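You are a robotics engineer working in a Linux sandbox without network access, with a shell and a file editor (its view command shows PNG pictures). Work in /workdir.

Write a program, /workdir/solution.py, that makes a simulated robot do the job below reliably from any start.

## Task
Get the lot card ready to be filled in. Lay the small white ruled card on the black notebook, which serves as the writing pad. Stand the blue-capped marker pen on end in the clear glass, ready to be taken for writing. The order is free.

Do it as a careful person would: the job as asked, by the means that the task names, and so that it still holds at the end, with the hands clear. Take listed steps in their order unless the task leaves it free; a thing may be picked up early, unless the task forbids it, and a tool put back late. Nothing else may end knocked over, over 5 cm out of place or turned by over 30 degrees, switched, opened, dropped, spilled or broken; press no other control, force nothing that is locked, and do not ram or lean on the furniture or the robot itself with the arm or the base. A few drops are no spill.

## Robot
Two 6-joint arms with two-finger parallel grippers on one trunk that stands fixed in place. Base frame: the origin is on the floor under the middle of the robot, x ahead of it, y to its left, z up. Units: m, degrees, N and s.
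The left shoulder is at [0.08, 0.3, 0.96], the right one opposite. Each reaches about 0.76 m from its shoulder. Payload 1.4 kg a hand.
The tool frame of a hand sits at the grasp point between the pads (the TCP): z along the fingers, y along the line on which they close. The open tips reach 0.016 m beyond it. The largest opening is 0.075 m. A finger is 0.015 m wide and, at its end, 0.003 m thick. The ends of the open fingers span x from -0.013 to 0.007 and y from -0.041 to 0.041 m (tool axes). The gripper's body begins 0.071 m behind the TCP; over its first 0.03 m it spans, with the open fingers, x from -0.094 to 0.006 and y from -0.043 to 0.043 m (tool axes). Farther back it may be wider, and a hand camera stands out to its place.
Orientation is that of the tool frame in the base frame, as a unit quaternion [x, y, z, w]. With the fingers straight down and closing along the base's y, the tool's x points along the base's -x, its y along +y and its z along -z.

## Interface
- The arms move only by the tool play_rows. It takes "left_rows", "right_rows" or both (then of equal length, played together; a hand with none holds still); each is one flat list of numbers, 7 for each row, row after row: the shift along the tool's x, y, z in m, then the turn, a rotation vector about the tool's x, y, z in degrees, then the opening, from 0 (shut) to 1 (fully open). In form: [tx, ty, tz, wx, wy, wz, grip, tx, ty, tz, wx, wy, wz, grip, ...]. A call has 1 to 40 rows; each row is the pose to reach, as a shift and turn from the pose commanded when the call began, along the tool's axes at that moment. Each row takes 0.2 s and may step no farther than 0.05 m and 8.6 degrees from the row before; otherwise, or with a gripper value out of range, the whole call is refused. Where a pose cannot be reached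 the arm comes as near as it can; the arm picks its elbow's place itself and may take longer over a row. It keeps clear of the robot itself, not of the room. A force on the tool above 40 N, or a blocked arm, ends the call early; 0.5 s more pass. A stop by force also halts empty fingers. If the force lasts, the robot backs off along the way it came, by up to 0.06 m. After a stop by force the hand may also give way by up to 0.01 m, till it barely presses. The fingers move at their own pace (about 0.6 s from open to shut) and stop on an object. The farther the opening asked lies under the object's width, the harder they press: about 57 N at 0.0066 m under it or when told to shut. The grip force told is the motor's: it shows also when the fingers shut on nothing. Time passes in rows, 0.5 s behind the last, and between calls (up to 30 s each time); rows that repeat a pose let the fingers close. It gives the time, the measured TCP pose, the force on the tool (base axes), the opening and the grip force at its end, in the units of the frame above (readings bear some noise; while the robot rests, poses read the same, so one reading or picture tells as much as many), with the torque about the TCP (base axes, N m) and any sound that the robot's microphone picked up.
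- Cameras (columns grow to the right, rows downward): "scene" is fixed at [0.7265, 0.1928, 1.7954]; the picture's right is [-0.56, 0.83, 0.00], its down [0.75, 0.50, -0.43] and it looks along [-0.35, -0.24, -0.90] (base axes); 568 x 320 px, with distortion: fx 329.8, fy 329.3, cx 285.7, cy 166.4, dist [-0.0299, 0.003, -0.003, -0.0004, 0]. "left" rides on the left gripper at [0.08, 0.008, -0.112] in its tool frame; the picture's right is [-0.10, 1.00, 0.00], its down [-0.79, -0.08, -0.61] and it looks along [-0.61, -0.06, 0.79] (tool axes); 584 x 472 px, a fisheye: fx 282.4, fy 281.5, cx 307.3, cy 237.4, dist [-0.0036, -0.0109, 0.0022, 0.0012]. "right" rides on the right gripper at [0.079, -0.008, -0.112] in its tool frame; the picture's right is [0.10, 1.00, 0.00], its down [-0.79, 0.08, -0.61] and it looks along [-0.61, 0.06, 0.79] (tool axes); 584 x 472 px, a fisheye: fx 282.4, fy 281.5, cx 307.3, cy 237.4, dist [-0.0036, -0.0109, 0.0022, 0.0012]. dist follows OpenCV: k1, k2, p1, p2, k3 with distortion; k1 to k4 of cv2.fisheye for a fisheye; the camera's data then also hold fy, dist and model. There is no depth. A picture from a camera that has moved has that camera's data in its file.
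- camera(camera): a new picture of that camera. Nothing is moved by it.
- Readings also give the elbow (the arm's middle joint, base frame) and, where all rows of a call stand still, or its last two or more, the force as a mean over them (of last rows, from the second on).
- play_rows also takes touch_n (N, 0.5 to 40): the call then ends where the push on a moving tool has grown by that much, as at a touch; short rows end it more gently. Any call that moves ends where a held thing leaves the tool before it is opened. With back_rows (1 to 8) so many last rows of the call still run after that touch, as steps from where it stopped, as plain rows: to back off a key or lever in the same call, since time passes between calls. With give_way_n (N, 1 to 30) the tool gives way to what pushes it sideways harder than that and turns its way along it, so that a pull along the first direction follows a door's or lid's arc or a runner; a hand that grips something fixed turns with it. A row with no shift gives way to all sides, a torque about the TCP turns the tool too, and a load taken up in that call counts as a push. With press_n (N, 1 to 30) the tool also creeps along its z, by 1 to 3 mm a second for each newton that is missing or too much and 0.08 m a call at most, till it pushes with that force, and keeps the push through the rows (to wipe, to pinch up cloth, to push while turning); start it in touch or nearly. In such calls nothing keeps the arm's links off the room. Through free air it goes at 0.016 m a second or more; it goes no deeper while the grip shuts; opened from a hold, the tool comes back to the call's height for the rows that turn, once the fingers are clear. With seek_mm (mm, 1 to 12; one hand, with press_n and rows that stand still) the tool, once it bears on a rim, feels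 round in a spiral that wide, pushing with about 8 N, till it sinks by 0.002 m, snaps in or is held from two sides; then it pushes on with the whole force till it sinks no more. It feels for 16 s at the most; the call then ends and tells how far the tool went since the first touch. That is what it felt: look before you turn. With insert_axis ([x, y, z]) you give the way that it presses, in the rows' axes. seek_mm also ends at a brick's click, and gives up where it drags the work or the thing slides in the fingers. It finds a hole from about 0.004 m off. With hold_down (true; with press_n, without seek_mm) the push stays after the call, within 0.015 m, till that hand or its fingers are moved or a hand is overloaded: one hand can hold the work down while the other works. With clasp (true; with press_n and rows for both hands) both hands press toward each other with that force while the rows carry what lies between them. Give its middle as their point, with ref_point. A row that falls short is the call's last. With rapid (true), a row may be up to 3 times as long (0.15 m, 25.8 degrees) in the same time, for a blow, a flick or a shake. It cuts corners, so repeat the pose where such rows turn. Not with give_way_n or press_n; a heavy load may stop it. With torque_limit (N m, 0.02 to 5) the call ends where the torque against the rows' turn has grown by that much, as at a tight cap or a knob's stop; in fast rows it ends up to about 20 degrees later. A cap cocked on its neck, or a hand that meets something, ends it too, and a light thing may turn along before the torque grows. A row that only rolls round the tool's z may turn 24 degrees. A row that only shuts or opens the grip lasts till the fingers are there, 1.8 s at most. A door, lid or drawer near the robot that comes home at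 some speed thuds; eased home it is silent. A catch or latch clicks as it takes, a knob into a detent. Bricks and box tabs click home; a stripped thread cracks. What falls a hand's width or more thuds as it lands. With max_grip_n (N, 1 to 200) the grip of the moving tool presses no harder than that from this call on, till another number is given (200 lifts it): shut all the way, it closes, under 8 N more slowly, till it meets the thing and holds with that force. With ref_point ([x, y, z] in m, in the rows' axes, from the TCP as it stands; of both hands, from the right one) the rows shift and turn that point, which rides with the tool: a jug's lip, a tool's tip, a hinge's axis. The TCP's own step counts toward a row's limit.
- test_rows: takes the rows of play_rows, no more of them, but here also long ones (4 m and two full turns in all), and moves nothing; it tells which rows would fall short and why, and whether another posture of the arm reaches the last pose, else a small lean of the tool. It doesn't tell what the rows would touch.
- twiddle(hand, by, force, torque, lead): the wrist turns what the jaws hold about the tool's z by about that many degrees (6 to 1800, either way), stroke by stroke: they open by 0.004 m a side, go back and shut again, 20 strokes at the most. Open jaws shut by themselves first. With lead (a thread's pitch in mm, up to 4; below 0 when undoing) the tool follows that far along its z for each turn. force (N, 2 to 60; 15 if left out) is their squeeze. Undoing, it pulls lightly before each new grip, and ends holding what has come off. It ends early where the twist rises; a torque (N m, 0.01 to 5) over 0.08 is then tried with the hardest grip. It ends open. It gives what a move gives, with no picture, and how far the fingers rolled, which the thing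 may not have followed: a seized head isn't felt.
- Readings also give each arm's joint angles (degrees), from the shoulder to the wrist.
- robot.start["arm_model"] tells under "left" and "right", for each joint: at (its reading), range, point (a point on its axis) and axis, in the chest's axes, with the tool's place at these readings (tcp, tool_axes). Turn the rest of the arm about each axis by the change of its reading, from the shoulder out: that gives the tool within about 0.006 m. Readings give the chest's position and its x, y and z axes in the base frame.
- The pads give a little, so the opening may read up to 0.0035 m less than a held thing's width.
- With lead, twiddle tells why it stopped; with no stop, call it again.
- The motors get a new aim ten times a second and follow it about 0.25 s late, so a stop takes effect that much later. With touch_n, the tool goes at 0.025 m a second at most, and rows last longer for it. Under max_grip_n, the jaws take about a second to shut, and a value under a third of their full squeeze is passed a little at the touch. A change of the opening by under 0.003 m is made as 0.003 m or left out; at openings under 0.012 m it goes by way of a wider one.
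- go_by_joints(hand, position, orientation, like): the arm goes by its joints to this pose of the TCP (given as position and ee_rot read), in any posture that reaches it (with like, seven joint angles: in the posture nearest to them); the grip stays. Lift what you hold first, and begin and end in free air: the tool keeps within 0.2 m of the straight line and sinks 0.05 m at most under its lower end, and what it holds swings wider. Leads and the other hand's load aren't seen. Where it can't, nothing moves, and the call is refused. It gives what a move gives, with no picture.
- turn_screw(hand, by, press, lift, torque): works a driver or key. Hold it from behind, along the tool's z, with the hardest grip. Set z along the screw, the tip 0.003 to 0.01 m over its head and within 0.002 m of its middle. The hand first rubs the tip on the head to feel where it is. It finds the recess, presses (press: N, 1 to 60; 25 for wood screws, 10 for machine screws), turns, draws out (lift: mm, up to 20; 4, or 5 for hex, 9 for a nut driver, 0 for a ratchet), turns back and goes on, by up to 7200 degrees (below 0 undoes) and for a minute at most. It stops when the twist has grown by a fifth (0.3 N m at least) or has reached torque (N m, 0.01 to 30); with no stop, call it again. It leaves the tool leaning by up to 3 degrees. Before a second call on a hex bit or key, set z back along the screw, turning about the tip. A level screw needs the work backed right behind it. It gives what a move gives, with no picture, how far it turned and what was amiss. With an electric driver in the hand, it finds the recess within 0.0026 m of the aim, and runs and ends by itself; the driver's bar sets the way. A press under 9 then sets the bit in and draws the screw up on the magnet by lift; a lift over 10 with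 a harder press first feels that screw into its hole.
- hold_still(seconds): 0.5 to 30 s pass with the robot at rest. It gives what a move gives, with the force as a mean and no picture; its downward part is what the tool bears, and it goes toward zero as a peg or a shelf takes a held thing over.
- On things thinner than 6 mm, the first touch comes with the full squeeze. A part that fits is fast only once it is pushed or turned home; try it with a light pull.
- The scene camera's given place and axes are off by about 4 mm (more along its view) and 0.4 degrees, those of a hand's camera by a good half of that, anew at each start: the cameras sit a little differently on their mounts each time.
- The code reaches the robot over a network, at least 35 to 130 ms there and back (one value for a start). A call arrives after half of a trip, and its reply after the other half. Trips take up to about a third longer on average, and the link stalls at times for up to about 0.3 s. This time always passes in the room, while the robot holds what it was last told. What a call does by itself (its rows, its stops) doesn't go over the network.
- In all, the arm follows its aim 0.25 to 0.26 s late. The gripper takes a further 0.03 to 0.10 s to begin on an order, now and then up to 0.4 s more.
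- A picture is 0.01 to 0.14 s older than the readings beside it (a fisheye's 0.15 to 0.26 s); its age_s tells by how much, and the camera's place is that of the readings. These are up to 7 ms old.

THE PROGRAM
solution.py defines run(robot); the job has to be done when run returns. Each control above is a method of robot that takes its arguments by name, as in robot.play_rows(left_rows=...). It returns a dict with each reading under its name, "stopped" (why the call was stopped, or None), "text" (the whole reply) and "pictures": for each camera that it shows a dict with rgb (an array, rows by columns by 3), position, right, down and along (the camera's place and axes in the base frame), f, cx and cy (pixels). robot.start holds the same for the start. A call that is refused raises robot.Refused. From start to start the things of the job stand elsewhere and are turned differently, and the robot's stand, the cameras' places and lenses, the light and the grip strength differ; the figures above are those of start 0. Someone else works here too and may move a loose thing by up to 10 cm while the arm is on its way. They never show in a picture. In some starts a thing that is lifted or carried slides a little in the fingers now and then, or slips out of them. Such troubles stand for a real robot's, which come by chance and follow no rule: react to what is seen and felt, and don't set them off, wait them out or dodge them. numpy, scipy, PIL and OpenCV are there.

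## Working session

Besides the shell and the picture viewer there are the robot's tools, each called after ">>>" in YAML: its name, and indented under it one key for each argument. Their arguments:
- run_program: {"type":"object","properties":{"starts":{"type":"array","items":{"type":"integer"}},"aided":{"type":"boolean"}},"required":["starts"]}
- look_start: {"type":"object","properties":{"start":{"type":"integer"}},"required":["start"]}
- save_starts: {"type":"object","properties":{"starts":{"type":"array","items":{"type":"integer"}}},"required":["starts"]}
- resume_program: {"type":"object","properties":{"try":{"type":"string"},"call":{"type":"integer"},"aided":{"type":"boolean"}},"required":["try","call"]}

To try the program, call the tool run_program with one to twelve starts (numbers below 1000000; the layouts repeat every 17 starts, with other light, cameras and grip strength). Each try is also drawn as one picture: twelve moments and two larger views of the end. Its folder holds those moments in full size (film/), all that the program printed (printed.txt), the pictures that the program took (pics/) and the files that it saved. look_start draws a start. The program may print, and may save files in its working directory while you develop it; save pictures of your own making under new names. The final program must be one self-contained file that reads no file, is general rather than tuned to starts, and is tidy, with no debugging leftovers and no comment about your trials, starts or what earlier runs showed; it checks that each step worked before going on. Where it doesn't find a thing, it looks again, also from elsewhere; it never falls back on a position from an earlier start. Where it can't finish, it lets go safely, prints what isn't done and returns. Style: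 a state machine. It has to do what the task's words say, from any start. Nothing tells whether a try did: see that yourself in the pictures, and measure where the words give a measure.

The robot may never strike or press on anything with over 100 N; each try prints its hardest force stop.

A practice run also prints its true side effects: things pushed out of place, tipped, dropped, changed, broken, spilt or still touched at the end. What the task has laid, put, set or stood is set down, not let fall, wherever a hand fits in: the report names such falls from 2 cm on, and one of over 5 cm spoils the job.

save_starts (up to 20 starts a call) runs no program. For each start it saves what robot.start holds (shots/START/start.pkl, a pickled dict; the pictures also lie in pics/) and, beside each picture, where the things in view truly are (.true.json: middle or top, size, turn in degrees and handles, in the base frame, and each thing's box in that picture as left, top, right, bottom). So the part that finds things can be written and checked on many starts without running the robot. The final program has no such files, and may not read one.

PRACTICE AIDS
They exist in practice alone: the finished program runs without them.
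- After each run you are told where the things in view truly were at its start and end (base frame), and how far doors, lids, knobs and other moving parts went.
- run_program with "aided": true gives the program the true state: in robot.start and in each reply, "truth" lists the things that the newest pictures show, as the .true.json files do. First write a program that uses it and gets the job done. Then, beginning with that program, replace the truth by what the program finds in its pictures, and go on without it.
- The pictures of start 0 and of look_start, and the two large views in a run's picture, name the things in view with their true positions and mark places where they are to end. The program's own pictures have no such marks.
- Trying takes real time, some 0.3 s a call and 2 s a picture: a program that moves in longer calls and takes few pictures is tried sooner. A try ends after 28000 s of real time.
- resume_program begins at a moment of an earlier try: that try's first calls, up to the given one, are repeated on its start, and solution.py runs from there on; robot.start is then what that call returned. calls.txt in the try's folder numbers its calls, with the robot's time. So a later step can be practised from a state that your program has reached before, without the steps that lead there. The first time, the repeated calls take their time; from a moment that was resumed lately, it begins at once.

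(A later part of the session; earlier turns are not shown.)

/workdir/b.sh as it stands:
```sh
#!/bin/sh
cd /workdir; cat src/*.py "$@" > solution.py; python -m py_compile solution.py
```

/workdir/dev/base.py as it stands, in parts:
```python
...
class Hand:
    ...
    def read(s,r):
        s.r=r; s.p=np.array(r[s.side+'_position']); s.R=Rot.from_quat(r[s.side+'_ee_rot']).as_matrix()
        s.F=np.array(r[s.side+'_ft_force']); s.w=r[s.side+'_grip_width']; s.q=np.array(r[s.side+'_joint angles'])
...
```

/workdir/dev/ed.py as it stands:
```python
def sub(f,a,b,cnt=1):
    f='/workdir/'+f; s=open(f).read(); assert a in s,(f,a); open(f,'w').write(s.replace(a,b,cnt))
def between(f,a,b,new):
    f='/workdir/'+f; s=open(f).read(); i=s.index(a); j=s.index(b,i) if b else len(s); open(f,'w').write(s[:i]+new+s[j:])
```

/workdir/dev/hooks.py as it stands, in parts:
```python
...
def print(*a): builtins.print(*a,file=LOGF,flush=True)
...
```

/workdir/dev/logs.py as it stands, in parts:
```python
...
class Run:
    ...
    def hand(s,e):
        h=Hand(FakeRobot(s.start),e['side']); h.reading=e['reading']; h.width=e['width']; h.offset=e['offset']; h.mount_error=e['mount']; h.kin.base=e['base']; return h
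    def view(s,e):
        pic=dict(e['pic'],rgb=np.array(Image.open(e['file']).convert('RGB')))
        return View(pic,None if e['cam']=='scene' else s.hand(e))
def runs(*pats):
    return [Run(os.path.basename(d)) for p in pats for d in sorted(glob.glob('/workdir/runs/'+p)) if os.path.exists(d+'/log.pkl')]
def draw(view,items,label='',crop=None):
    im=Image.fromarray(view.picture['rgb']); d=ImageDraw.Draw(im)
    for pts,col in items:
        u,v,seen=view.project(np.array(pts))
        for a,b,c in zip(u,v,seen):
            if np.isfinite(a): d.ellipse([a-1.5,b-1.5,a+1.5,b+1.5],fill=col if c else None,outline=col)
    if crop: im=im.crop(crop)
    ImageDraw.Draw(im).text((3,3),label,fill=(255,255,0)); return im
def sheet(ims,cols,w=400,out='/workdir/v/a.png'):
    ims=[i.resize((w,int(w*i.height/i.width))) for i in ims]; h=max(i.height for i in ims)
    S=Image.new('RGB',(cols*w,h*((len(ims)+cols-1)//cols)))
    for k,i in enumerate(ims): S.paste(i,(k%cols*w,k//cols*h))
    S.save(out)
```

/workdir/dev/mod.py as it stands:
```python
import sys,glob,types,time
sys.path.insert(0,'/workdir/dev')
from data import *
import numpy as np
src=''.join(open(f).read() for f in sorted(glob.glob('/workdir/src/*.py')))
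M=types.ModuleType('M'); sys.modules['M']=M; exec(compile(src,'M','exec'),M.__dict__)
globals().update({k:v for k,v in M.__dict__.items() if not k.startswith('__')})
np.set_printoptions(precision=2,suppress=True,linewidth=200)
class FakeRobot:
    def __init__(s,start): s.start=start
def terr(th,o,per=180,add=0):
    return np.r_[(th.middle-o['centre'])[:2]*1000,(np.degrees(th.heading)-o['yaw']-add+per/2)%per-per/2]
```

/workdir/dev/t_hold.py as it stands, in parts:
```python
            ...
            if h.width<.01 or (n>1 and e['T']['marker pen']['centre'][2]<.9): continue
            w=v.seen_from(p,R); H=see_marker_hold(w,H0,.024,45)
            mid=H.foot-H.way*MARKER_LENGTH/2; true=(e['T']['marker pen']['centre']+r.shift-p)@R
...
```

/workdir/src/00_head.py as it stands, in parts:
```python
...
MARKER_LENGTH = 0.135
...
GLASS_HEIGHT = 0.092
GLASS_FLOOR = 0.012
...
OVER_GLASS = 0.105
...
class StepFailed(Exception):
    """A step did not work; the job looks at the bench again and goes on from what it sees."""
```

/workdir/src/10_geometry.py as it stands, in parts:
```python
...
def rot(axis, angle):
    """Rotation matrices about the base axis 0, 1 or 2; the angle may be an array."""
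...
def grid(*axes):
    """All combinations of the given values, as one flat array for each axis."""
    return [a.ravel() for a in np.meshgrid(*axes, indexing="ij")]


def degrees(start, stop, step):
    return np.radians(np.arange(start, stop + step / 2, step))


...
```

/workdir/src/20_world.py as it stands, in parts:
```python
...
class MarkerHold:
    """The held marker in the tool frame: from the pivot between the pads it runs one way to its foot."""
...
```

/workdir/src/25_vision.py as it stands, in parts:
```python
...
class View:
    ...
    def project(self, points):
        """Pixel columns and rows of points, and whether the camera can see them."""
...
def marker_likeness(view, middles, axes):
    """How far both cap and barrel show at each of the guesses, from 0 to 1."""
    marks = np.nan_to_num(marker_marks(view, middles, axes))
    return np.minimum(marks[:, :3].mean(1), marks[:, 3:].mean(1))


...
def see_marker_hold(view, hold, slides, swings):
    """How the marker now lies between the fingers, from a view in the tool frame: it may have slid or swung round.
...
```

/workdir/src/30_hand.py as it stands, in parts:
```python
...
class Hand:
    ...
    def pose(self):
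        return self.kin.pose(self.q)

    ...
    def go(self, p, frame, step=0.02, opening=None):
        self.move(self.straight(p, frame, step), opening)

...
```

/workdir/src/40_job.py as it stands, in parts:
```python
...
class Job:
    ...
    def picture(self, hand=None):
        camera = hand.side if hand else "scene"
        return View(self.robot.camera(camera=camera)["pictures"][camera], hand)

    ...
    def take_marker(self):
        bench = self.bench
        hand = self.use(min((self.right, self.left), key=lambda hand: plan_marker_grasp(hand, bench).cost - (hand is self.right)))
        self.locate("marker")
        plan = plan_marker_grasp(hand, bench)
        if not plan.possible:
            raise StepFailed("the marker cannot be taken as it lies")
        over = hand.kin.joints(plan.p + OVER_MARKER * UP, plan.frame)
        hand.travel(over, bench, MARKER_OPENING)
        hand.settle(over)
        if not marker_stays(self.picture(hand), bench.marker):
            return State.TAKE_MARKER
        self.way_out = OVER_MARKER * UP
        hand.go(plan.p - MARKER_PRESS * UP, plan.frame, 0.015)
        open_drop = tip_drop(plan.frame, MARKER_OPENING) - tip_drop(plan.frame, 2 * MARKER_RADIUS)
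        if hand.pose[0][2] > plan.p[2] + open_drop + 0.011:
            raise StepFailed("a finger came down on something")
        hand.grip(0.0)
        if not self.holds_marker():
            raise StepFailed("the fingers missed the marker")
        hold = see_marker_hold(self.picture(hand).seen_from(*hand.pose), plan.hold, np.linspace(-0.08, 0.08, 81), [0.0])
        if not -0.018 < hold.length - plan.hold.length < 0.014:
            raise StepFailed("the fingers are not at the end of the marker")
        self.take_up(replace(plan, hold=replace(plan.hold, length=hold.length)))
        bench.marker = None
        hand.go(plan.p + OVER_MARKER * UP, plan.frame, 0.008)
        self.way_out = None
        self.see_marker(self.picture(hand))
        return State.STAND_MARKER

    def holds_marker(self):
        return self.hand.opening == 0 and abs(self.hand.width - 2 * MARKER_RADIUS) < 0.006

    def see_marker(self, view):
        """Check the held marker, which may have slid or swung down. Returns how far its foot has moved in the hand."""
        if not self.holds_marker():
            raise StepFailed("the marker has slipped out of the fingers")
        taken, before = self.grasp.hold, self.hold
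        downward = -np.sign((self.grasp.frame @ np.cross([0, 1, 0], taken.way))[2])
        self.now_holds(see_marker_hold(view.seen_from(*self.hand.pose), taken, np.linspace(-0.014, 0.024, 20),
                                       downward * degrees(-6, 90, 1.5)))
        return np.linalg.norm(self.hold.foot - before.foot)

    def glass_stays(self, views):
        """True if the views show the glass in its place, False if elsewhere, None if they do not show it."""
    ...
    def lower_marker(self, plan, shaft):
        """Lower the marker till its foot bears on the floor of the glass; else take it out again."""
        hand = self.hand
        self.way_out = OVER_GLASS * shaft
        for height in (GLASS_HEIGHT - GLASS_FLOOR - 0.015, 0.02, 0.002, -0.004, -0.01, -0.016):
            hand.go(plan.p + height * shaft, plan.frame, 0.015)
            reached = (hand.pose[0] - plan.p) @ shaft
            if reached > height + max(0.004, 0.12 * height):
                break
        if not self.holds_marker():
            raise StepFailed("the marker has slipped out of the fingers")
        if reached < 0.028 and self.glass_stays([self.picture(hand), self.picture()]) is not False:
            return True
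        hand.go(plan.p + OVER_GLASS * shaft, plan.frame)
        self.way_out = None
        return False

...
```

```bash
cd /workdir; for s in 0 30 1 2; do echo == $s; grep -E "held marker|hold mid|STAND_MARKER:|moved tumbler|RECOVER" runs/024_start$s/log.txt | cut -c1-130 | awk '/held marker/{h=$0;next} {if(h!="" && /hold mid/)print h; h=""; print}' | head -44; done
```

```text
== 0
    [held marker pen t=75.1] [49.6  4.5 11.3] tilt 10
    hold mid [53.5  0.   7.4] ang 96 butt moved 9.8
    hold mid [53.5  0.   7.4] ang 96 butt moved 0.0
    [held marker pen t=90.3] [45.3  4.6  7.8] tilt 87
    hold mid [51.5  0.  13.1] ang 90 butt moved 12.8
    [held marker pen t=93.8] [48.6  3.3 10.2] tilt 91
    hold mid [51.5  0.  13.1] ang 90 butt moved 0.0
    [held marker pen t=103.7] [44.8  5.8  9.2] tilt 88
    hold mid [51.5  0.  13.1] ang 90 butt moved 0.0
    [held marker pen t=111.8] [48.3 -0.8 15. ] tilt 98
    hold mid [53.5  0.  13.1] ang 90 butt moved 2.0
    [held marker pen t=117.3] [43.4  6.2 14.2] tilt 92
    hold mid [51.5  0.  13.1] ang 90 butt moved 2.0
STAND_MARKER: right hand: stopped in row 8 (right hand): the force on the tool passed its limit at 40 N (the readings are from aft
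RECOVER t=126 call 64 c[-5  3] b[-6  4] m- g[-8  1]
    [held marker pen t=167.5] [53.4  3.5  7.7] tilt 21
    hold mid [57.5  0.   7. ] ang 96 butt moved 10.2
    [moved tumbler t=176.7] [-11.  -7.   0.] to [ 469. -278.  828.] 118.0 0 tcp dist 150
    [moved tumbler t=178.8] [-10.  -3.   0.] to [ 459. -281.  828.] 111.0 0 tcp dist 170
    hold mid [57.5  0.   7. ] ang 96 butt moved 0.0
    hold mid [57.5  0.  13.1] ang 90 butt moved 13.1
STAND_MARKER: right hand: the arm fell short
RECOVER t=191 call 98 c[-5  3] b[-6  4] m- g[12 13]
    [held marker pen t=231.7] [43.8  4.9  8.2] tilt 45
    hold mid [47.6  0.   9.7] ang 93 butt moved 3.0
    hold mid [47.5  0.   8.2] ang 93 butt moved 1.5
    [held marker pen t=246.7] [39.7  5.5  4.3] tilt 89
    hold mid [47.5  0.   9.1] ang 90 butt moved 4.5
    [held marker pen t=254.4] [43.3  0.7 17. ] tilt 103
    hold mid [46.7  0.  18.3] ang 83 butt moved 18.0
    [held marker pen t=259.9] [39.5  5.5 13.4] tilt 91
    hold mid [46.9  0.  17.1] ang 84 butt moved 3.0
    [held marker pen t=268.1] [41.9 -1.5 20.9] tilt 104
    hold mid [44.7  0.  25.5] ang 74 butt moved 21.1
    [held marker pen t=273.6] [39.   5.5 17. ] tilt 90
    hold mid [43.8  0.  27.8] ang 70 butt moved 6.0
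    [held marker pen t=282.1] [-4.5  5.  55.5] tilt 159
    hold mid [71.5  0.   9.1] ang 90 butt moved 51.9
    [held marker pen t=288.6] [-9.4  5.6 55.7] tilt 158
    hold mid [71.5  0.   6.1] ang 90 butt moved 3.0
RECOVER t=293 call 149 c[-5  3] b[-6  4] m- g[-11   3]
== 30
    [held marker pen t=66.8] [-39.7   1.3  33.1] tilt 2
    hold mid [-37.2   0.   34.5] ang -58 butt moved 6.0
STAND_MARKER: right hand: a straight move leaves the arm's reach
RECOVER t=76 call 40 c[ 8 -2] b[ 4 -2] m- g[ 5 -3]
    hold mid [-35.5   0.   33.4] ang -59 butt moved 6.3
STAND_MARKER: right hand: a straight move leaves the arm's reach
RECOVER t=120 call 61 c[ 8 -2] b[ 4 -2] m- g[ 5 -3]
    [held marker pen t=154.7] [-37.8   0.6  33.5] tilt 3
    hold mid [-34.  -0.  32.] ang -57 butt moved 8.4
STAND_MARKER: right hand: a straight move leaves the arm's reach
RECOVER t=164 call 82 c[ 8 -2] b[ 4 -2] m- g[ 4 -3]
    hold mid [-35.5   0.   33.4] ang -59 butt moved 6.3
STAND_MARKER: right hand: a straight move leaves the arm's reach
RECOVER t=210 call 104 c[ 8 -2] b[ 4 -2] m- g[ 5 -2]
    hold mid [-37.2  -0.   34.5] ang -59 butt moved 6.2
STAND_MARKER: right hand: a straight move leaves the arm's reach
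RECOVER t=258 call 128 c[ 8 -2] b[ 4 -2] m- g[ 4 -3]
    hold mid [-37.2  -0.   34.5] ang -59 butt moved 6.0
STAND_MARKER: right hand: a straight move leaves the arm's reach
RECOVER t=308 call 153 c[ 8 -2] b[ 4 -2] m- g[ 4 -2]
    hold mid [-37.2  -0.   34.5] ang -58 butt moved 6.0
    hold mid [-41.4  -0.   35.5] ang -60 butt moved 5.1
    hold mid [-39.6  -0.   34.5] ang -60 butt moved 2.0
    [held marker pen t=382.1] [-42.3  -0.7  36. ] tilt 91
    hold mid [-41.4  -0.   35.5] ang -60 butt moved 2.0
    [held marker pen t=392.4] [-39.1  -0.4  33.2] tilt 90
    hold mid [-37.9  -0.   33.5] ang -60 butt moved 4.0
    [held marker pen t=401.2] [-42.8  -1.2  34.8] tilt 85
    hold mid [-41.4  -0.   35.5] ang -60 butt moved 4.0
    [held marker pen t=418.2] [-39.4   0.5  32.5] tilt 86
    hold mid [-39.6  -0.   34.5] ang -60 butt moved 2.0
    [held marker pen t=432.7] [-40.1  -1.5  31.7] tilt 98
    hold mid [-39.4  -0.   30.9] ang -60 butt moved 3.6
    hold mid [-36.9  -0.   31.2] ang -60 butt moved 2.5
RECOVER t=459 call 208 c[ 17 -27] b[ 4 -2] m- g[ 4 -3]
== 1
    [held marker pen t=66.5] [30.7 -1.2 36.9] tilt 2
    hold mid [31.8  0.  37.5] ang 47 cap moved 5.8
    hold mid [30.8  0.  38.6] ang 47 cap moved 1.5
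    hold mid [31.8  0.  37.5] ang 47 cap moved 1.5
    hold mid [30.8  0.  38.6] ang 47 cap moved 1.5
    hold mid [31.8  0.  37.5] ang 47 cap moved 1.5
    [held marker pen t=105.7] [27.  -1.4 34. ] tilt 99
    hold mid [30.6  0.  38.9] ang 49 cap moved 0.1
    [held marker pen t=111.0] [31.3  0.4 34.7] tilt 89
    hold mid [31.6  0.  37.8] ang 49 cap moved 1.5
    [held marker pen t=119.4] [32.8 -3.  23.8] tilt 89
    hold mid [37.7  0.  29.7] ang 56 cap moved 19.0
    [held marker pen t=125.5] [38.  -0.4 23.4] tilt 81
    hold mid [37.7  0.  29.7] ang 56 cap moved 0.0
RECOVER t=129 call 65 c[3 3] b[6 6] m- g[3 1]
== 2
    [held marker pen t=64.5] [-41.3  -2.   28.1] tilt 1
    hold mid [-36.5   0.   28. ] ang -64 butt moved 6.0
    [moved tumbler t=73.7] [  2. -26.  -1.] to [ 563. -389.  828.] -77.0 0 tcp dist 167
    hold mid [-41.8   0.   30.9] ang -65 butt moved 6.2
    [held marker pen t=78.4] [-40.9  -2.5  24.4] tilt 91
    hold mid [-40.6   0.   28.7] ang -65 butt moved 2.5
    [moved tumbler t=83.5] [2. 6. 4.] to [ 564. -386.  832.] -77.0 8 tcp dist 192
    [moved tumbler t=86.1] [  1. -19.  -4.] to [ 565. -405.  828.] -78.0 0 tcp dist 166
    [moved tumbler t=88.0] [-5. -8.  0.] to [ 560. -413.  828.] -76.0 0 tcp dist 178
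    hold mid [-40.6   0.   28.7] ang -65 butt moved 0.0
    [held marker pen t=91.2] [-40.5  -3.1  23.9] tilt 91
    hold mid [-40.6   0.   28.7] ang -65 butt moved 0.0
    [moved tumbler t=99.2] [ 2. -6. -2.] to [ 563. -417.  828.] -77.0 0 tcp dist 173
STAND_MARKER: right hand: a straight move leaves the arm's reach
RECOVER t=99 call 54 c[2 9] b[3 7] m- g[-5 63]
    [held marker pen t=104.4] [-41.9  -2.9  27.7] tilt 2
    hold mid [-37.6  -0.   30.2] ang -64 butt moved 5.9
    [held marker pen t=141.0] [-39.5  -1.6  23.9] tilt 91
    hold mid [-41.8  -0.   30.9] ang -65 butt moved 5.0
    [held marker pen t=154.2] [-42.1   3.5  31.2] tilt 89
    hold mid [-36.5  -0.   28. ] ang -64 butt moved 6.2
    [moved tumbler t=169.4] [  6. -17.   0.] to [ 568. -436.  828.] -76.0 0 tcp dist 184
    [moved tumbler t=171.2] [ -7. -10.   0.] to [ 561. -446.  828.] -70.0 0 tcp dist 189
    hold mid [-41.8  -0.   30.9] ang -65 butt moved 6.2
    [held marker pen t=179.9] [-42.3   3.   31.3] tilt 89
    hold mid [-38.2  -0.   29.3] ang -65 butt moved 4.0
    [moved tumbler t=195.3] [  9. -10.   0.] to [ 573. -456.  828.] -74.0 0 tcp dist 186
STAND_MARKER: right hand: a straight move leaves the arm's reach
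RECOVER t=195 call 94 c[2 9] b[3 7] m- g[-13  50]
    [held marker pen t=235.9] [-39.5  -2.7  34.2] tilt 35
    hold mid [-36.3   0.   32.2] ang -59 butt moved 4.9
STAND_MARKER: right hand: stopped in row 12 (right hand): the held thing left the tool; the commanded pose is now the measured one
RECOVER t=239 call 118 c[2 9] b[3 7] m- g[ 0 12]
    [held marker pen t=258.9] [-45.   -2.7  29.8] tilt 12
    hold mid [-44.8   0.   33.8] ang -64 butt moved 6.1
    [held marker pen t=264.6] [-47.4   1.8  33.4] tilt 89
    hold mid [-45.4   0.   32.6] ang -65 butt moved 3.1
    [held marker pen t=279.5] [-47.6  -2.4  25.5] tilt 88
    hold mid [-47.2   0.   33.5] ang -65 butt moved 2.0
    [held marker pen t=290.2] [-46.5   1.4  33.2] tilt 78
    hold mid [-42.3   0.   33.8] ang -60 butt moved 8.9
    [held marker pen t=307.2] [-46.3  -2.4  28.3] tilt 89
    hold mid [-44.1   0.   34.8] ang -60 butt moved 2.0
    [held marker pen t=317.6] [-46.4   0.9  35.4] tilt 84
```

```bash
cd /workdir/dev; cat > t_dr.py <<'EOF'
from logs import *
ims=[]
for r in runs('024_start0','024_start1','022_start24','022_start30'):
    for e in r.log:
        if e['hold'] and 'way' in e['hold'] and e['cam']!='scene' and (r.name,e['n']) and ((r.name=='024_start0' and e['n']>108) or (r.name=='024_start1' and e['n']>55) or (r.name=='022_start24' and e['n']<60)or (r.name=='022_start30' and e['n'] in (169,))):
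            v=r.view(e); h=r.hand(e); p,R=h.pose
            ims.append(draw(v,[],r.name[4:]+' %d'%e['n'],(150,0,470,400)))
print(len(ims)); sheet(ims[-14:],7,240)
EOF
python t_dr.py
```

```text
14
```

View /workdir/v/a.png

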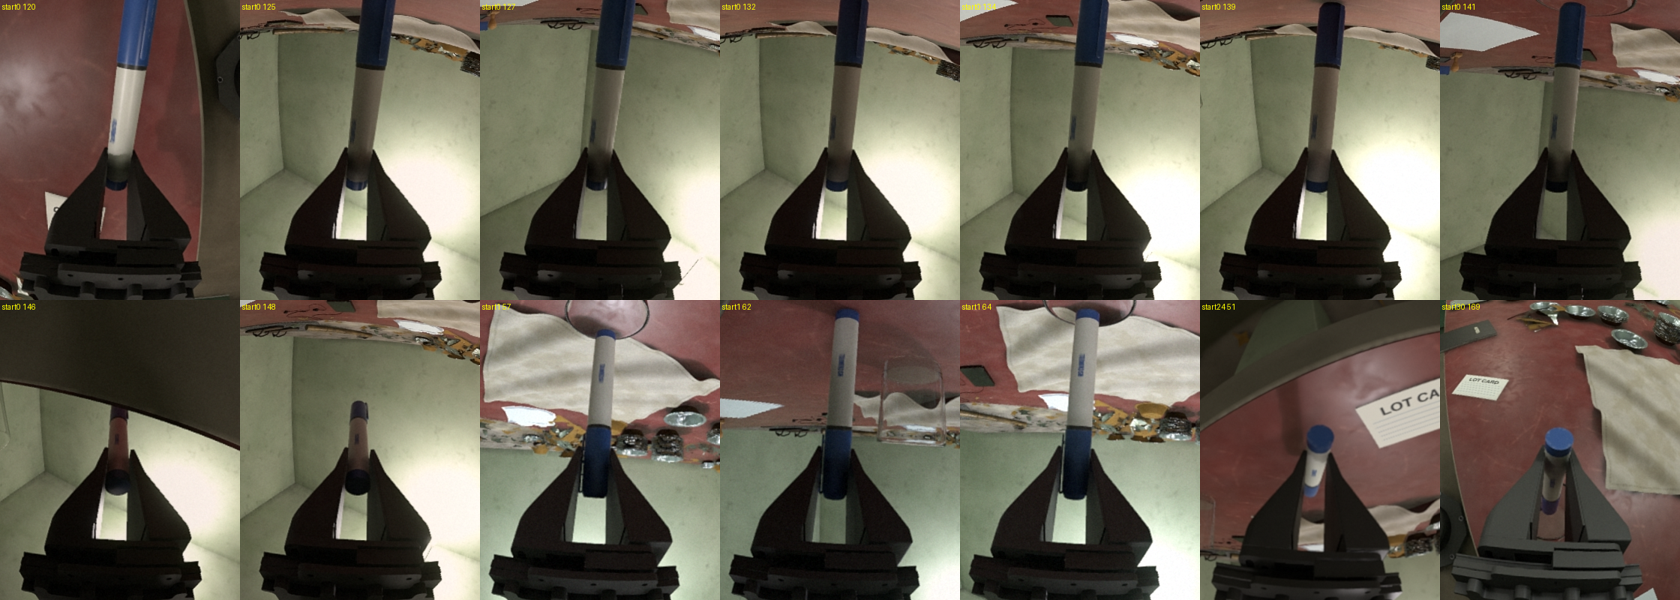

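```bash
cd /workdir; grep -h "lowered" runs/0{18,19,22}*/log.txt | cut -c1-100; cd dev; python - <<'EOF'
import re
s=open('t_hold.py').read()
s=s.replace("H=see_marker_hold(w,H0,.024,45)","dn=-np.sign(H0.way[0]); est=lambda h:see_marker_hold(w,h,np.linspace(-.014,.024,20),dn*degrees(-6,90,1.5)); H=est(H0)")
s=re.sub(r"PERT.append.*","PERT.append([1000*np.linalg.norm(est(replace(H0,way=rot(1,-dn*np.radians(a))@H0.way,length=H0.length+s)).foot-H0.foot) for a,s in ((8,0),(15,0),(25,0),(0,-.01),(0,-.018),(12,-.01))])",s)
s=s.replace(",.08,0)",",np.linspace(-.08,.08,81),[0.])")
open('t_hold.py','w').write(s)
EOF
python t_hold.py '013*' '018*' '019*' '022*'
```

```text
    lowered True reached -4 marker-glass [-2.  0. 34.] tilt 88 lean 5
    lowered True reached -3 marker-glass [-1.  0. 34.] tilt 90 lean 0
    lowered True reached -1 marker-glass [-8. -3. 34.] tilt 91 lean 0
    lowered True reached -6 marker-glass [ 0.  4. 34.] tilt 91 lean 0
    lowered True reached 3 marker-glass [-15.  -1.  34.] tilt 94 lean 6
    lowered True reached -2 marker-glass [-2. -3. 34.] tilt 91 lean 0
    lowered True reached -12 marker-glass [ 6.  4. 34.] tilt 97 lean 8
    lowered True reached 0 marker-glass [ 3.  0. 34.] tilt 87 lean 5
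    lowered True reached -4 marker-glass [-5.  1. 34.] tilt 91 lean 0
    lowered True reached 2 marker-glass [ 2. -6. 34.] tilt 91 lean 0
    lowered True reached -13 marker-glass [ 0.  2. 34.] tilt 91 lean 6
    lowered True reached -9 marker-glass [-1. -2. 34.] tilt 89 lean 0
    lowered False reached 156 marker-glass [ 11.   0. 154.] tilt 1 lean 17
    lowered False reached 158 marker-glass [  9.  -1. 155.] tilt 1 lean 17
    lowered False reached 157 marker-glass [  7.  -2. 158.] tilt 2 lean 17
    lowered False reached 155 marker-glass [  4.  -5. 156.] tilt 2 lean 17
    lowered False reached 149 marker-glass [  6.  -3. 152.] tilt 2 lean 17
    lowered False reached 153 marker-glass [  3.  -3. 157.] tilt 3 lean 17
    lowered False reached 154 marker-glass [  6.   0. 151.] tilt 1 lean 17
    lowered False reached 157 marker-glass [  4.  -3. 153.] tilt 1 lean 17
    lowered False reached 158 marker-glass [  7.  -2. 156.] tilt 3 lean 17
    lowered False reached 154 marker-glass [  9.   4. 155.] tilt 3 lean 17
    lowered False reached 157 marker-glass [  8.   1. 159.] tilt 5 lean 17
    lowered False reached 156 marker-glass [  7.   0. 157.] tilt 5 lean 17
    lowered False reached 86 marker-glass [  6.  -3. 158.] tilt 5 lean 6
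    lowered False reached 89 marker-glass [  7.   4. 162.] tilt 7 lean 6
    lowered False reached 109 marker-glass [-15.   2. 182.] tilt 8 lean 8
    lowered False reached 166 marker-glass [-32.  29. 184.] tilt 9 lean 17
    lowered True reached -5 marker-glass [ 1.  4. 34.] tilt 85 lean 5
    lowered True reached -5 marker-glass [ 0.  5. 34.] tilt 92 lean 0
    lowered True reached -7 marker-glass [-1. -1. 34.] tilt 92 lean 0
    lowered True reached -5 marker-glass [-1. -4. 34.] tilt 90 lean 0
019_start29 98 cap plan -50 [-45.   0.  47.] ang -50 len 127 true [-39.  -1.  40.] foot moved 12
022_start24 51 butt plan -65 [-24.  -0.  32.] ang -51 len 101 true [-36.  -1.  44.] foot moved 32
65 moved pct [ 6.  7.  9. 32.] err [ 6.  8.  9. 20.]
away 52 perturbed: foot err pct 50/90/100
 [[ 6.  6.  6.  6.  6.  6.]
 [ 9. 11. 11. 10.  8. 11.]
 [31. 43. 53. 31. 31. 39.]]
toward 13 perturbed: foot err pct 50/90/100
 [[10.  9.  9.  7.  7.  8.]
 [16. 14. 15. 10. 10. 12.]
 [16. 21. 17. 11. 11. 23.]]
closing [[  -8.   -4.    2.    6.   10.]
 [-116.   -6.    2.    6.   10.]
 [  -8.   -4.    4.    8.   10.]]grep: runs/018*/log.txt: No such file or directory
```

```bash
cd /workdir/dev; cat > t_sc.py <<'EOF'
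from logs import *
ims=[]; np.set_printoptions(precision=2)
x,y=grid(*[np.linspace(-.015,.015,11)]*2); off=np.c_[x,y,0*x]
for r in runs(*sys.argv[1:]):
    n=0
    for k,e in enumerate(r.log):
        if e['hold'] and 'way' in e['hold'] and e['cam']=='scene' and e['state']=='STAND_MARKER':
            n+=1
            if n>2: continue
            v=r.view(e); h=r.hand(e); p,R=h.pose; H=MarkerHold(**e['hold']); out=[]
            for sw in (0,15,30,60):
                way=rot(1,np.sign(H.way[0])*np.radians(sw))@H.way
                mid=p+R@(H.pivot+way*(H.length-MARKER_LENGTH/2)); ax=R@way*(-1 if H.by_cap else 1)
                out.append(marker_likeness(v,mid+off,np.tile(ax,(len(off),1))).max())
            print(r.name,e['n'],'cap' if H.by_cap else 'butt',np.array(out))
            u,w,_=v.project(p[None]); u,w=int(u[0]),int(w[0])
            ims.append(draw(v,[],r.name[9:]+' %d'%e['n'],(u-45,w-45,u+45,w+45)))
sheet(ims[:40],10,160)
EOF
python t_sc.py '019*' '022*'
```

```text
019_start17 40 butt [1.   0.51 0.   0.  ]
019_start17 47 butt [0.83 0.33 0.   0.  ]
019_start18 39 cap [0. 0. 0. 0.]
019_start18 46 cap [0. 0. 0. 0.]
019_start19 44 butt [0. 0. 0. 0.]
019_start19 49 butt [0. 0. 0. 0.]
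019_start21 40 cap [0.96 0.   0.65 0.2 ]
019_start21 48 cap [1.   0.02 0.2  0.2 ]
019_start22 48 cap [0.97 0.17 0.67 0.6 ]
019_start22 54 cap [0.84 0.4  0.8  0.63]
019_start23 39 cap [1.   1.   0.   0.23]
019_start23 46 cap [1.  1.  0.  0.2]
019_start29 41 cap [1.   0.61 0.67 0.67]
019_start29 46 cap [1.   0.53 0.67 0.67]
022_start20 41 cap [1.   1.   0.51 0.4 ]
022_start20 47 cap [1.  0.6 0.8 0.4]
022_start24 83 butt [0. 0. 0. 0.]
022_start24 88 butt [0. 0. 0. 0.]
022_start26 42 cap [1.   1.   0.   0.52]
022_start26 48 cap [1.   1.   0.4  0.26]
022_start27 60 cap [0.6  0.8  0.67 0.62]
022_start27 68 cap [0.8  0.59 0.51 0.43]
022_start28 48 butt [1.   1.   0.   0.44]
022_start28 56 butt [0.9  0.95 0.   0.33]
022_start30 41 butt [0. 0. 0. 0.]
022_start30 49 butt [0. 0. 0. 0.]
022_start31 61 butt [1.   0.27 0.   0.  ]
022_start31 68 butt [0.9  0.12 0.   0.  ]
022_start32 40 cap [1.   1.   0.   0.99]
022_start32 48 cap [1.  1.  0.  0.5]
022_start33 43 cap [0.95 0.67 0.67 0.67]
022_start33 50 cap [1.   0.82 0.67 0.67]
```

View /workdir/v/a.png

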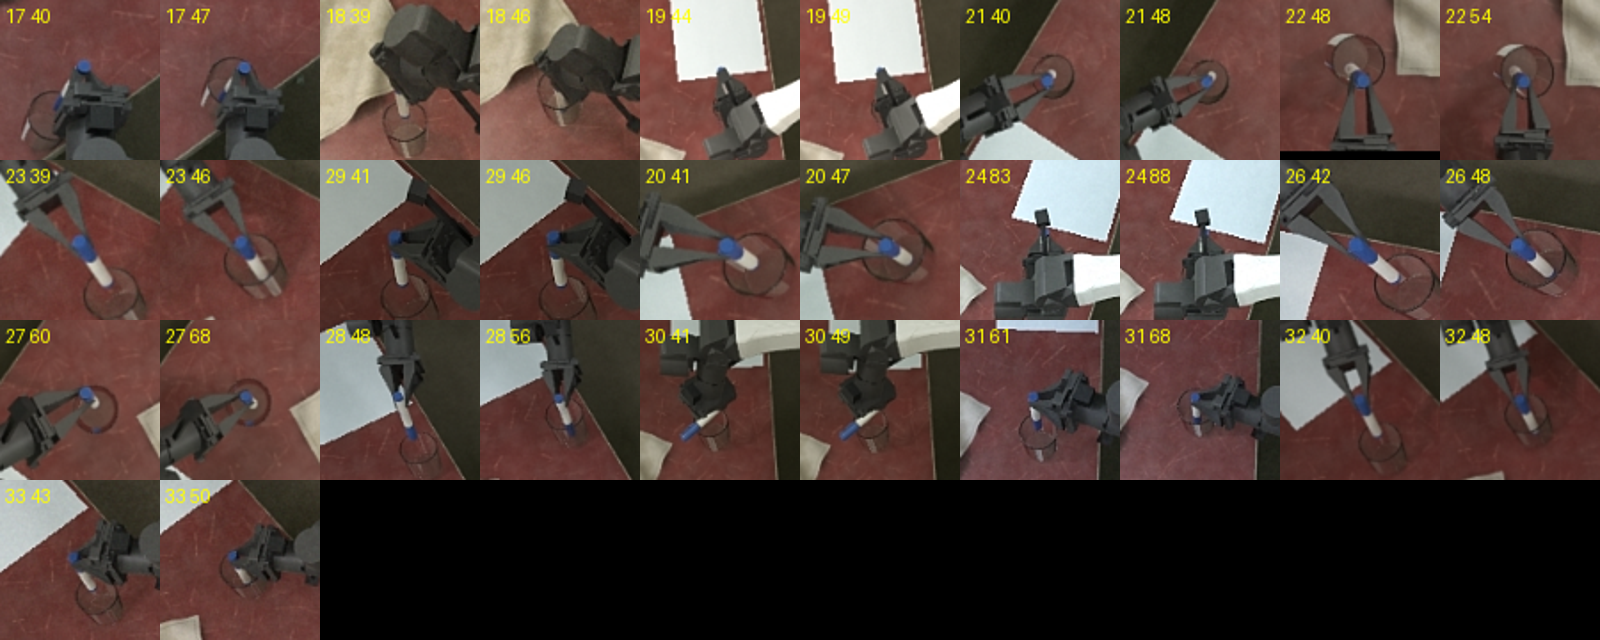

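```bash
cd /workdir; cat > /tmp/e3.py <<'EOF'
from ed import *
J='src/40_job.py'
sub(J,'replace(plan.hold, length=hold.length)))','replace(plan.hold, length=(plan.hold.length + hold.length) / 2)))')
sub(J,'np.linspace(-0.014, 0.024, 20)','np.linspace(-0.01, 0.024, 18)')
sub(J,'''        return np.linalg.norm(self.hold.foot - before.foot)
''','''        if np.linalg.norm(self.hold.foot - taken.foot) > 0.03:
            raise StepFailed("the marker has swung down in the fingers")
        return np.linalg.norm(self.hold.foot - before.foot)
''')
between(J,'        for height in (GLASS_HEIGHT - GLASS_FLOOR - 0.015','        hand.go(plan.p + OVER_GLASS * shaft, plan.frame)\n        self.way_out = None\n        return False','''        for height in (GLASS_HEIGHT - GLASS_FLOOR - 0.015, 0.02, 0.002, -0.004, -0.01, -0.016, -0.022, -0.028):
            hand.go(plan.p + height * shaft, plan.frame, 0.015)
            reached = (hand.pose[0] - plan.p) @ shaft
            bears = reached > height + max(0.004, 0.12 * height)
            if bears:
                break
        if not self.holds_marker():
            raise StepFailed("the marker has slipped out of the fingers")
        if bears and reached < 0.028 and self.glass_stays([self.picture(hand), self.picture()]) is not False:
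            return True
''')
EOF
PYTHONPATH=dev python /tmp/e3.py; ./b.sh dev/hooks.py
```

```text
(no output)
```

>>> run_program:
  starts: [8,9,14,15,25,30,31,34,35,36]
  aided: true

```text
start 8: the program ran to its end; ended at 168 s after 95 calls; force stops 0; side effects: none; picture: runs/025_start8/film.png
truly, at the start (base frame, m): lot card middle [0.614, 0.027, 0.783], turned -72.0 degrees; notebook middle [0.594, 0.245, 0.788], turned 27.0 degrees; marker pen middle [0.594, -0.129, 0.791], turned 50.0 degrees; tumbler middle [0.542, -0.272, 0.828], turned -140.0 degrees; paper offcut middle [0.813, 0.318, 0.787], turned -89.0 degrees; paper offcut middle [0.802, 0.373, 0.785], turned -90.0 degrees; large carrier bag middle [0.625, -0.657, 0.782], its own corners [[0.505, -0.5, 0.782], [0.505, -0.82, 0.782], [0.745, -0.82, 0.782], [0.745, -0.5, 0.784]], 100% lying open; paper offcut middle [0.823, 0.38, 0.787], turned -90.0 degrees
truly, at the end (base frame, m): lot card middle [0.602, 0.247, 0.796], turned -66.0 degrees; notebook middle [0.594, 0.245, 0.788], turned 27.0 degrees; marker pen middle [0.54, -0.271, 0.861], turned 50.0 degrees; tumbler middle [0.542, -0.272, 0.828], turned -140.0 degrees; large carrier bag middle [0.625, -0.657, 0.782], its own corners [[0.505, -0.5, 0.782], [0.505, -0.82, 0.782], [0.745, -0.82, 0.782], [0.745, -0.5, 0.784]], 100% lying open
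truly, parts that move: kitchen scale tare button slides from 0 (shut) to 2 (open) mm: -0 at the start, -0 to -0 on the way, -0 at the end

start 9: the program ran to its end; ended at 181 s after 100 calls; force stops 0; side effects: none; picture: runs/025_start9/film.png
truly, at the start (base frame, m): lot card middle [0.622, 0.055, 0.783], turned 170.0 degrees; notebook middle [0.54, 0.295, 0.788], turned -156.0 degrees; marker pen middle [0.574, -0.126, 0.791], turned 125.0 degrees; tumbler middle [0.49, -0.295, 0.828], turned -132.0 degrees; paper offcut middle [0.763, 0.318, 0.787], turned -89.0 degrees; paper offcut middle [0.752, 0.373, 0.785], turned -90.0 degrees; paper offcut middle [0.773, 0.38, 0.787], turned -90.0 degrees; long paper trimming middle [0.786, 0.36, 0.792], its own corners [[0.718, 0.416, 0.79], [0.75, 0.37, 0.796], [0.86, 0.31, 0.785], [0.729, 0.425, 0.789]], 100% lying open; paper offcut middle [0.796, 0.295, 0.785], turned -86.0 degrees; paper offcut middle [0.77, 0.416, 0.809], turned -99.0 degrees; paper offcut middle [0.801, 0.337, 0.787], turned -90.0 degrees; paper offcut middle [0.784, 0.374, 0.789], turned -89.0 degrees; paper offcut middle [0.766, 0.429, 0.784], turned -90.0 degrees; large carrier bag middle [0.575, -0.657, 0.782], its own corners [[0.455, -0.5, 0.782], [0.455, -0.82, 0.782], [0.695, -0.82, 0.782], [0.695, -0.5, 0.784]], 100% lying open
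truly, at the end (base frame, m): lot card middle [0.544, 0.292, 0.796], turned 150.0 degrees; notebook middle [0.54, 0.295, 0.788], turned -156.0 degrees; marker pen middle [0.489, -0.293, 0.861], turned -32.0 degrees; tumbler middle [0.49, -0.295, 0.828], turned -132.0 degrees; large carrier bag middle [0.575, -0.657, 0.782], its own corners [[0.455, -0.5, 0.782], [0.455, -0.82, 0.782], [0.695, -0.82, 0.782], [0.695, -0.5, 0.784]], 100% lying open
truly, parts that move: kitchen scale tare button slides from 0 (shut) to 2 (open) mm: -0 at the start, -0 to -0 on the way, -0 at the end
1x SLIDE_CARD: the fingertip is not on the card

start 14: the program ran to its end; ended at 214 s after 122 calls; force stops 0; side effects: none; picture: runs/025_start14/film.png
truly, at the start (base frame, m): lot card middle [0.595, 0.105, 0.783], turned -132.0 degrees; notebook middle [0.612, 0.33, 0.788], turned 161.0 degrees; marker pen middle [0.542, -0.132, 0.791], turned 93.0 degrees; tumbler middle [0.623, -0.21, 0.828], turned 126.0 degrees; paper offcut middle [0.802, 0.373, 0.785], turned -90.0 degrees; paper offcut middle [0.813, 0.318, 0.787], turned -89.0 degrees; large carrier bag middle [0.625, -0.657, 0.782], its own corners [[0.505, -0.5, 0.782], [0.505, -0.82, 0.782], [0.745, -0.82, 0.782], [0.745, -0.5, 0.784]], 100% lying open; paper offcut middle [0.823, 0.38, 0.787], turned -90.0 degrees
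truly, at the end (base frame, m): lot card middle [0.62, 0.334, 0.796], turned -115.0 degrees; notebook middle [0.612, 0.33, 0.788], turned 161.0 degrees; marker pen middle [0.614, -0.214, 0.861], turned 4.0 degrees; tumbler middle [0.623, -0.21, 0.828], turned 126.0 degrees; large carrier bag middle [0.625, -0.657, 0.782], its own corners [[0.505, -0.5, 0.782], [0.505, -0.82, 0.782], [0.745, -0.82, 0.782], [0.745, -0.5, 0.784]], 100% lying open
truly, parts that move: kitchen scale tare button slides from 0 (shut) to 2 (open) mm: -0 at the start, -0 to -0 on the way, -0 at the end
2x TAKE_MARKER: right hand: stopped in row 11 (right hand): the held thin; 1x    >> 66.9 stopped in row 11 (right hand): the held thing left the too; 1x RECOVER: right hand: a straight move leaves the arm's reach; 1x    >> 92.7 stopped in row 11 (right hand): the held thing left the too

start 15: the program ran to its end; ended at 164 s after 95 calls; force stops 0; side effects: none; picture: runs/025_start15/film.png
truly, at the start (base frame, m): lot card middle [0.614, 0.179, 0.783], turned 4.0 degrees; notebook middle [0.514, 0.345, 0.788], turned 174.0 degrees; marker pen middle [0.512, -0.122, 0.791], turned 171.0 degrees; tumbler middle [0.596, -0.272, 0.828], turned 10.0 degrees; large carrier bag middle [0.575, -0.607, 0.782], its own corners [[0.455, -0.45, 0.782], [0.455, -0.77, 0.782], [0.695, -0.77, 0.782], [0.695, -0.45, 0.784]], 100% lying open; paper offcut middle [0.763, 0.368, 0.787], turned -89.0 degrees; paper offcut middle [0.752, 0.423, 0.785], turned -90.0 degrees; paper offcut middle [0.796, 0.345, 0.785], turned -86.0 degrees; paper offcut middle [0.773, 0.43, 0.787], turned -90.0 degrees; long paper trimming middle [0.786, 0.41, 0.792], its own corners [[0.718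, 0.466, 0.79], [0.75, 0.42, 0.796], [0.86, 0.36, 0.785], [0.729, 0.475, 0.789]], 100% lying open; paper offcut middle [0.801, 0.387, 0.787], turned -90.0 degrees; paper offcut middle [0.784, 0.424, 0.789], turned -89.0 degrees; paper offcut middle [0.77, 0.466, 0.809], turned -99.0 degrees; paper offcut middle [0.766, 0.479, 0.784], turned -90.0 degrees
truly, at the end (base frame, m): lot card middle [0.517, 0.347, 0.796], turned 51.0 degrees; notebook middle [0.514, 0.345, 0.788], turned 174.0 degrees; marker pen middle [0.597, -0.274, 0.861], turned 38.0 degrees; tumbler middle [0.596, -0.272, 0.828], turned 10.0 degrees; large carrier bag middle [0.575, -0.607, 0.782], its own corners [[0.455, -0.45, 0.782], [0.455, -0.77, 0.782], [0.695, -0.77, 0.782], [0.695, -0.45, 0.784]], 100% lying open; kitchen scale tare button middle [0.494, 0.835, 0.801], slid to -0.0 (shut 0.0, open 0.002)
truly, parts that move: kitchen scale tare button slides from 0 (shut) to 2 (open) mm: -0 at the start, -0 to -0 on the way, -0 at the end

start 25: the program ran to its end; ended at 170 s after 89 calls; force stops 0; side effects: none; picture: runs/025_start25/film.png
truly, at the start (base frame, m): lot card middle [0.614, 0.027, 0.783], turned -72.0 degrees; notebook middle [0.594, 0.245, 0.788], turned 27.0 degrees; marker pen middle [0.594, -0.129, 0.791], turned 50.0 degrees; tumbler middle [0.542, -0.272, 0.828], turned -140.0 degrees; paper offcut middle [0.802, 0.373, 0.785], turned -90.0 degrees; paper offcut middle [0.813, 0.318, 0.787], turned -89.0 degrees; large carrier bag middle [0.625, -0.657, 0.782], its own corners [[0.505, -0.5, 0.782], [0.505, -0.82, 0.782], [0.745, -0.82, 0.782], [0.745, -0.5, 0.784]], 100% lying open; paper offcut middle [0.823, 0.38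, 0.787], turned -90.0 degrees
truly, at the end (base frame, m): lot card middle [0.605, 0.251, 0.796], turned -63.0 degrees; notebook middle [0.594, 0.245, 0.788], turned 27.0 degrees; marker pen middle [0.548, -0.27, 0.861], turned 52.0 degrees; tumbler middle [0.542, -0.272, 0.828], turned -140.0 degrees; large carrier bag middle [0.625, -0.657, 0.782], its own corners [[0.505, -0.5, 0.782], [0.505, -0.82, 0.782], [0.745, -0.82, 0.782], [0.745, -0.5, 0.784]], 100% lying open
truly, parts that move: kitchen scale tare button slides from 0 (shut) to 2 (open) mm: -0 at the start, -0 to -0 on the way, -0 at the end

start 30: the program ran to its end; ended at 152 s after 84 calls; force stops 0; side effects: none; picture: runs/025_start30/film.png
truly, at the start (base frame, m): lot card middle [0.534, 0.05, 0.783], turned -37.0 degrees; notebook middle [0.522, 0.384, 0.788], turned -87.0 degrees; marker pen middle [0.509, -0.053, 0.791], turned -18.0 degrees; tumbler middle [0.586, -0.307, 0.828], turned -11.0 degrees; paper offcut middle [0.763, 0.318, 0.787], turned -89.0 degrees; paper offcut middle [0.752, 0.373, 0.785], turned -90.0 degrees; paper offcut middle [0.773, 0.38, 0.787], turned -90.0 degrees; long paper trimming middle [0.786, 0.36, 0.792], its own corners [[0.718, 0.416, 0.79], [0.75, 0.37, 0.796], [0.86, 0.31, 0.785], [0.729, 0.425, 0.789]], 100% lying open; large carrier bag middle [0.575, -0.657, 0.782], its own corners [[0.455, -0.5, 0.782], [0.455, -0.82, 0.782], [0.695, -0.82, 0.782], [0.695, -0.5, 0.784]], 100% lying open; paper offcut middle [0.77, 0.416, 0.809], turned -99.0 degrees; paper offcut middle [0.796, 0.295, 0.785], turned -86.0 degrees; paper offcut middle [0.801, 0.337, 0.787], turned -90.0 degrees; paper offcut middle [0.784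, 0.374, 0.789], turned -89.0 degrees; paper offcut middle [0.766, 0.429, 0.784], turned -90.0 degrees
truly, at the end (base frame, m): lot card middle [0.53, 0.388, 0.796], turned -16.0 degrees; notebook middle [0.521, 0.384, 0.788], turned -87.0 degrees; marker pen middle [0.569, -0.216, 0.861], turned 71.0 degrees; tumbler middle [0.572, -0.213, 0.828], turned -7.0 degrees; large carrier bag middle [0.575, -0.657, 0.782], its own corners [[0.455, -0.5, 0.782], [0.455, -0.82, 0.782], [0.695, -0.82, 0.782], [0.695, -0.5, 0.784]], 100% lying open
truly, parts that move: kitchen scale tare button slides from 0 (shut) to 2 (open) mm: -0 at the start, -0 to -0 on the way, -0 at the end

start 31: the program ran to its end; ended at 210 s after 127 calls; force stops 0; side effects: none; picture: runs/025_start31/film.png
truly, at the start (base frame, m): lot card middle [0.595, 0.105, 0.783], turned -132.0 degrees; notebook middle [0.612, 0.33, 0.788], turned 161.0 degrees; marker pen middle [0.542, -0.132, 0.791], turned 93.0 degrees; tumbler middle [0.623, -0.21, 0.828], turned 126.0 degrees; paper offcut middle [0.813, 0.318, 0.787], turned -89.0 degrees; paper offcut middle [0.802, 0.373, 0.785], turned -90.0 degrees; large carrier bag middle [0.625, -0.657, 0.782], its own corners [[0.505, -0.5, 0.782], [0.505, -0.82, 0.782], [0.745, -0.82, 0.782], [0.745, -0.5, 0.784]], 100% lying open; paper offcut middle [0.823, 0.38, 0.787], turned -90.0 degrees
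truly, at the end (base frame, m): lot card middle [0.616, 0.334, 0.796], turned -118.0 degrees; notebook middle [0.611, 0.329, 0.788], turned 161.0 degrees; marker pen middle [0.634, -0.144, 0.861], turned -22.0 degrees; tumbler middle [0.652, -0.159, 0.828], turned 126.0 degrees; large carrier bag middle [0.625, -0.657, 0.782], its own corners [[0.505, -0.5, 0.782], [0.505, -0.82, 0.782], [0.745, -0.82, 0.782], [0.745, -0.5, 0.784]], 100% lying open
truly, parts that move: kitchen scale tare button slides from 0 (shut) to 2 (open) mm: -0 at the start, -0 to -0 on the way, -0 at the end
1x    >> 68.8 stopped in row 10 (right hand): the held thing left the too; 1x TAKE_MARKER: right hand: stopped in row 10 (right hand): the held thin; 1x RECOVER: right hand: a straight move leaves the arm's reach

start 34: the program ran to its end; ended at 180 s after 105 calls; force stops 0; side effects: none; picture: runs/025_start34/film.png
truly, at the start (base frame, m): lot card middle [0.613, 0.03, 0.783], turned -113.0 degrees; notebook middle [0.554, 0.275, 0.788], turned -164.0 degrees; marker pen middle [0.516, -0.134, 0.791], turned -109.0 degrees; tumbler middle [0.481, -0.27, 0.828], turned 128.0 degrees; paper offcut middle [0.752, 0.273, 0.785], turned -90.0 degrees; paper offcut middle [0.763, 0.218, 0.787], turned -89.0 degrees; paper offcut middle [0.773, 0.28, 0.787], turned -90.0 degrees; paper offcut middle [0.77, 0.316, 0.809], turned -99.0 degrees; paper offcut middle [0.766, 0.329, 0.784], turned -90.0 degrees; long paper trimming middle [0.786, 0.26, 0.792], its own corners [[0.718, 0.316, 0.79], [0.75, 0.27, 0.796], [0.86, 0.21, 0.785], [0.729, 0.325, 0.789]], 100% lying open; kitchen scale tare button middle [0.494, 0.685, 0.801], slid to -0.0 (shut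 0.0, open 0.002); paper offcut middle [0.784, 0.274, 0.789], turned -89.0 degrees; paper offcut middle [0.801, 0.237, 0.787], turned -90.0 degrees; paper offcut middle [0.796, 0.195, 0.785], turned -86.0 degrees
truly, at the end (base frame, m): lot card middle [0.559, 0.281, 0.796], turned -84.0 degrees; notebook middle [0.554, 0.275, 0.788], turned -164.0 degrees; marker pen middle [0.483, -0.259, 0.861], turned -24.0 degrees; tumbler middle [0.481, -0.27, 0.828], turned 128.0 degrees; large carrier bag middle [0.575, -0.757, 0.782], its own corners [[0.455, -0.6, 0.782], [0.455, -0.92, 0.782], [0.695, -0.92, 0.782], [0.695, -0.6, 0.784]], 100% lying open
truly, parts that move: kitchen scale tare button slides from 0 (shut) to 2 (open) mm: -0 at the start, -0 to -0 on the way, -0 at the end

start 35: the program ran to its end; ended at 154 s after 83 calls; force stops 0; side effects: none; picture: runs/025_start35/film.png
truly, at the start (base frame, m): lot card middle [0.483, 0.039, 0.783], turned -90.0 degrees; notebook middle [0.532, 0.235, 0.788], turned 63.0 degrees; marker pen middle [0.522, -0.194, 0.791], turned 140.0 degrees; tumbler middle [0.642, -0.141, 0.828], turned -91.0 degrees; paper offcut middle [0.763, 0.318, 0.787], turned -89.0 degrees; paper offcut middle [0.752, 0.373, 0.785], turned -90.0 degrees; paper offcut middle [0.773, 0.38, 0.787], turned -90.0 degrees; long paper trimming middle [0.786, 0.36, 0.792], its own corners [[0.718, 0.416, 0.79], [0.75, 0.37, 0.796], [0.86, 0.31, 0.785], [0.729, 0.425, 0.789]], 100% lying open; paper offcut middle [0.796, 0.295, 0.785], turned -86.0 degrees; paper offcut middle [0.77, 0.416, 0.809], turned -99.0 degrees; paper offcut middle [0.801, 0.337, 0.787], turned -90.0 degrees; paper offcut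 middle [0.784, 0.374, 0.789], turned -89.0 degrees; paper offcut middle [0.766, 0.429, 0.784], turned -90.0 degrees; large carrier bag middle [0.575, -0.657, 0.782], its own corners [[0.455, -0.5, 0.782], [0.455, -0.82, 0.782], [0.695, -0.82, 0.782], [0.695, -0.5, 0.784]], 100% lying open
truly, at the end (base frame, m): lot card middle [0.535, 0.242, 0.796], turned -47.0 degrees; notebook middle [0.532, 0.235, 0.788], turned 63.0 degrees; marker pen middle [0.641, -0.14, 0.861], turned -23.0 degrees; tumbler middle [0.642, -0.141, 0.828], turned -91.0 degrees; kitchen scale tare button middle [0.494, 0.785, 0.801], slid to -0.0 (shut 0.0, open 0.002); large carrier bag middle [0.575, -0.657, 0.782], its own corners [[0.455, -0.5, 0.782], [0.455, -0.82, 0.782], [0.695, -0.82, 0.782], [0.695, -0.5, 0.784]], 100% lying open; kitchen scale middle [0.58, 0.84, 0.791], turned -90.0 degrees
truly, parts that move: kitchen scale tare button slides from 0 (shut) to 2 (open) mm: -0 at the start, -0 to -0 on the way, -0 at the end

start 36: the program ran to its end; ended at 171 s after 98 calls; force stops 0; side effects: none; picture: runs/025_start36/film.png
truly, at the start (base frame, m): lot card middle [0.56, 0.13, 0.783], turned 168.0 degrees; notebook middle [0.552, 0.385, 0.788], turned -153.0 degrees; marker pen middle [0.559, -0.2, 0.791], turned -39.0 degrees; tumbler middle [0.56, -0.365, 0.828], turned -72.0 degrees; paper offcut middle [0.763, 0.318, 0.787], turned -89.0 degrees; paper offcut middle [0.752, 0.373, 0.785], turned -90.0 degrees; paper offcut middle [0.773, 0.38, 0.787], turned -90.0 degrees; long paper trimming middle [0.786, 0.36, 0.792], its own corners [[0.718, 0.416, 0.79], [0.75, 0.37, 0.796], [0.86, 0.31, 0.785], [0.729, 0.425, 0.789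]], 100% lying open; paper offcut middle [0.796, 0.295, 0.785], turned -86.0 degrees; paper offcut middle [0.77, 0.416, 0.809], turned -99.0 degrees; paper offcut middle [0.801, 0.337, 0.787], turned -90.0 degrees; paper offcut middle [0.784, 0.374, 0.789], turned -89.0 degrees; paper offcut middle [0.766, 0.429, 0.784], turned -90.0 degrees; large carrier bag middle [0.575, -0.657, 0.782], its own corners [[0.455, -0.5, 0.782], [0.455, -0.82, 0.782], [0.695, -0.82, 0.782], [0.695, -0.5, 0.784]], 100% lying open
truly, at the end (base frame, m): lot card middle [0.557, 0.386, 0.796], turned 155.0 degrees; notebook middle [0.552, 0.385, 0.788], turned -153.0 degrees; marker pen middle [0.614, -0.328, 0.854], turned 60.0 degrees; tumbler middle [0.618, -0.317, 0.828], turned -73.0 degrees; large carrier bag middle [0.575, -0.657, 0.782], its own corners [[0.455, -0.5, 0.782], [0.455, -0.82, 0.782], [0.695, -0.82, 0.782], [0.695, -0.5, 0.784]], 100% lying open; kitchen scale middle [0.58, 0.84, 0.791], turned -90.0 degrees
truly, parts that move: kitchen scale tare button slides from 0 (shut) to 2 (open) mm: -0 at the start, -0 to -0 on the way, -0 at the end
```

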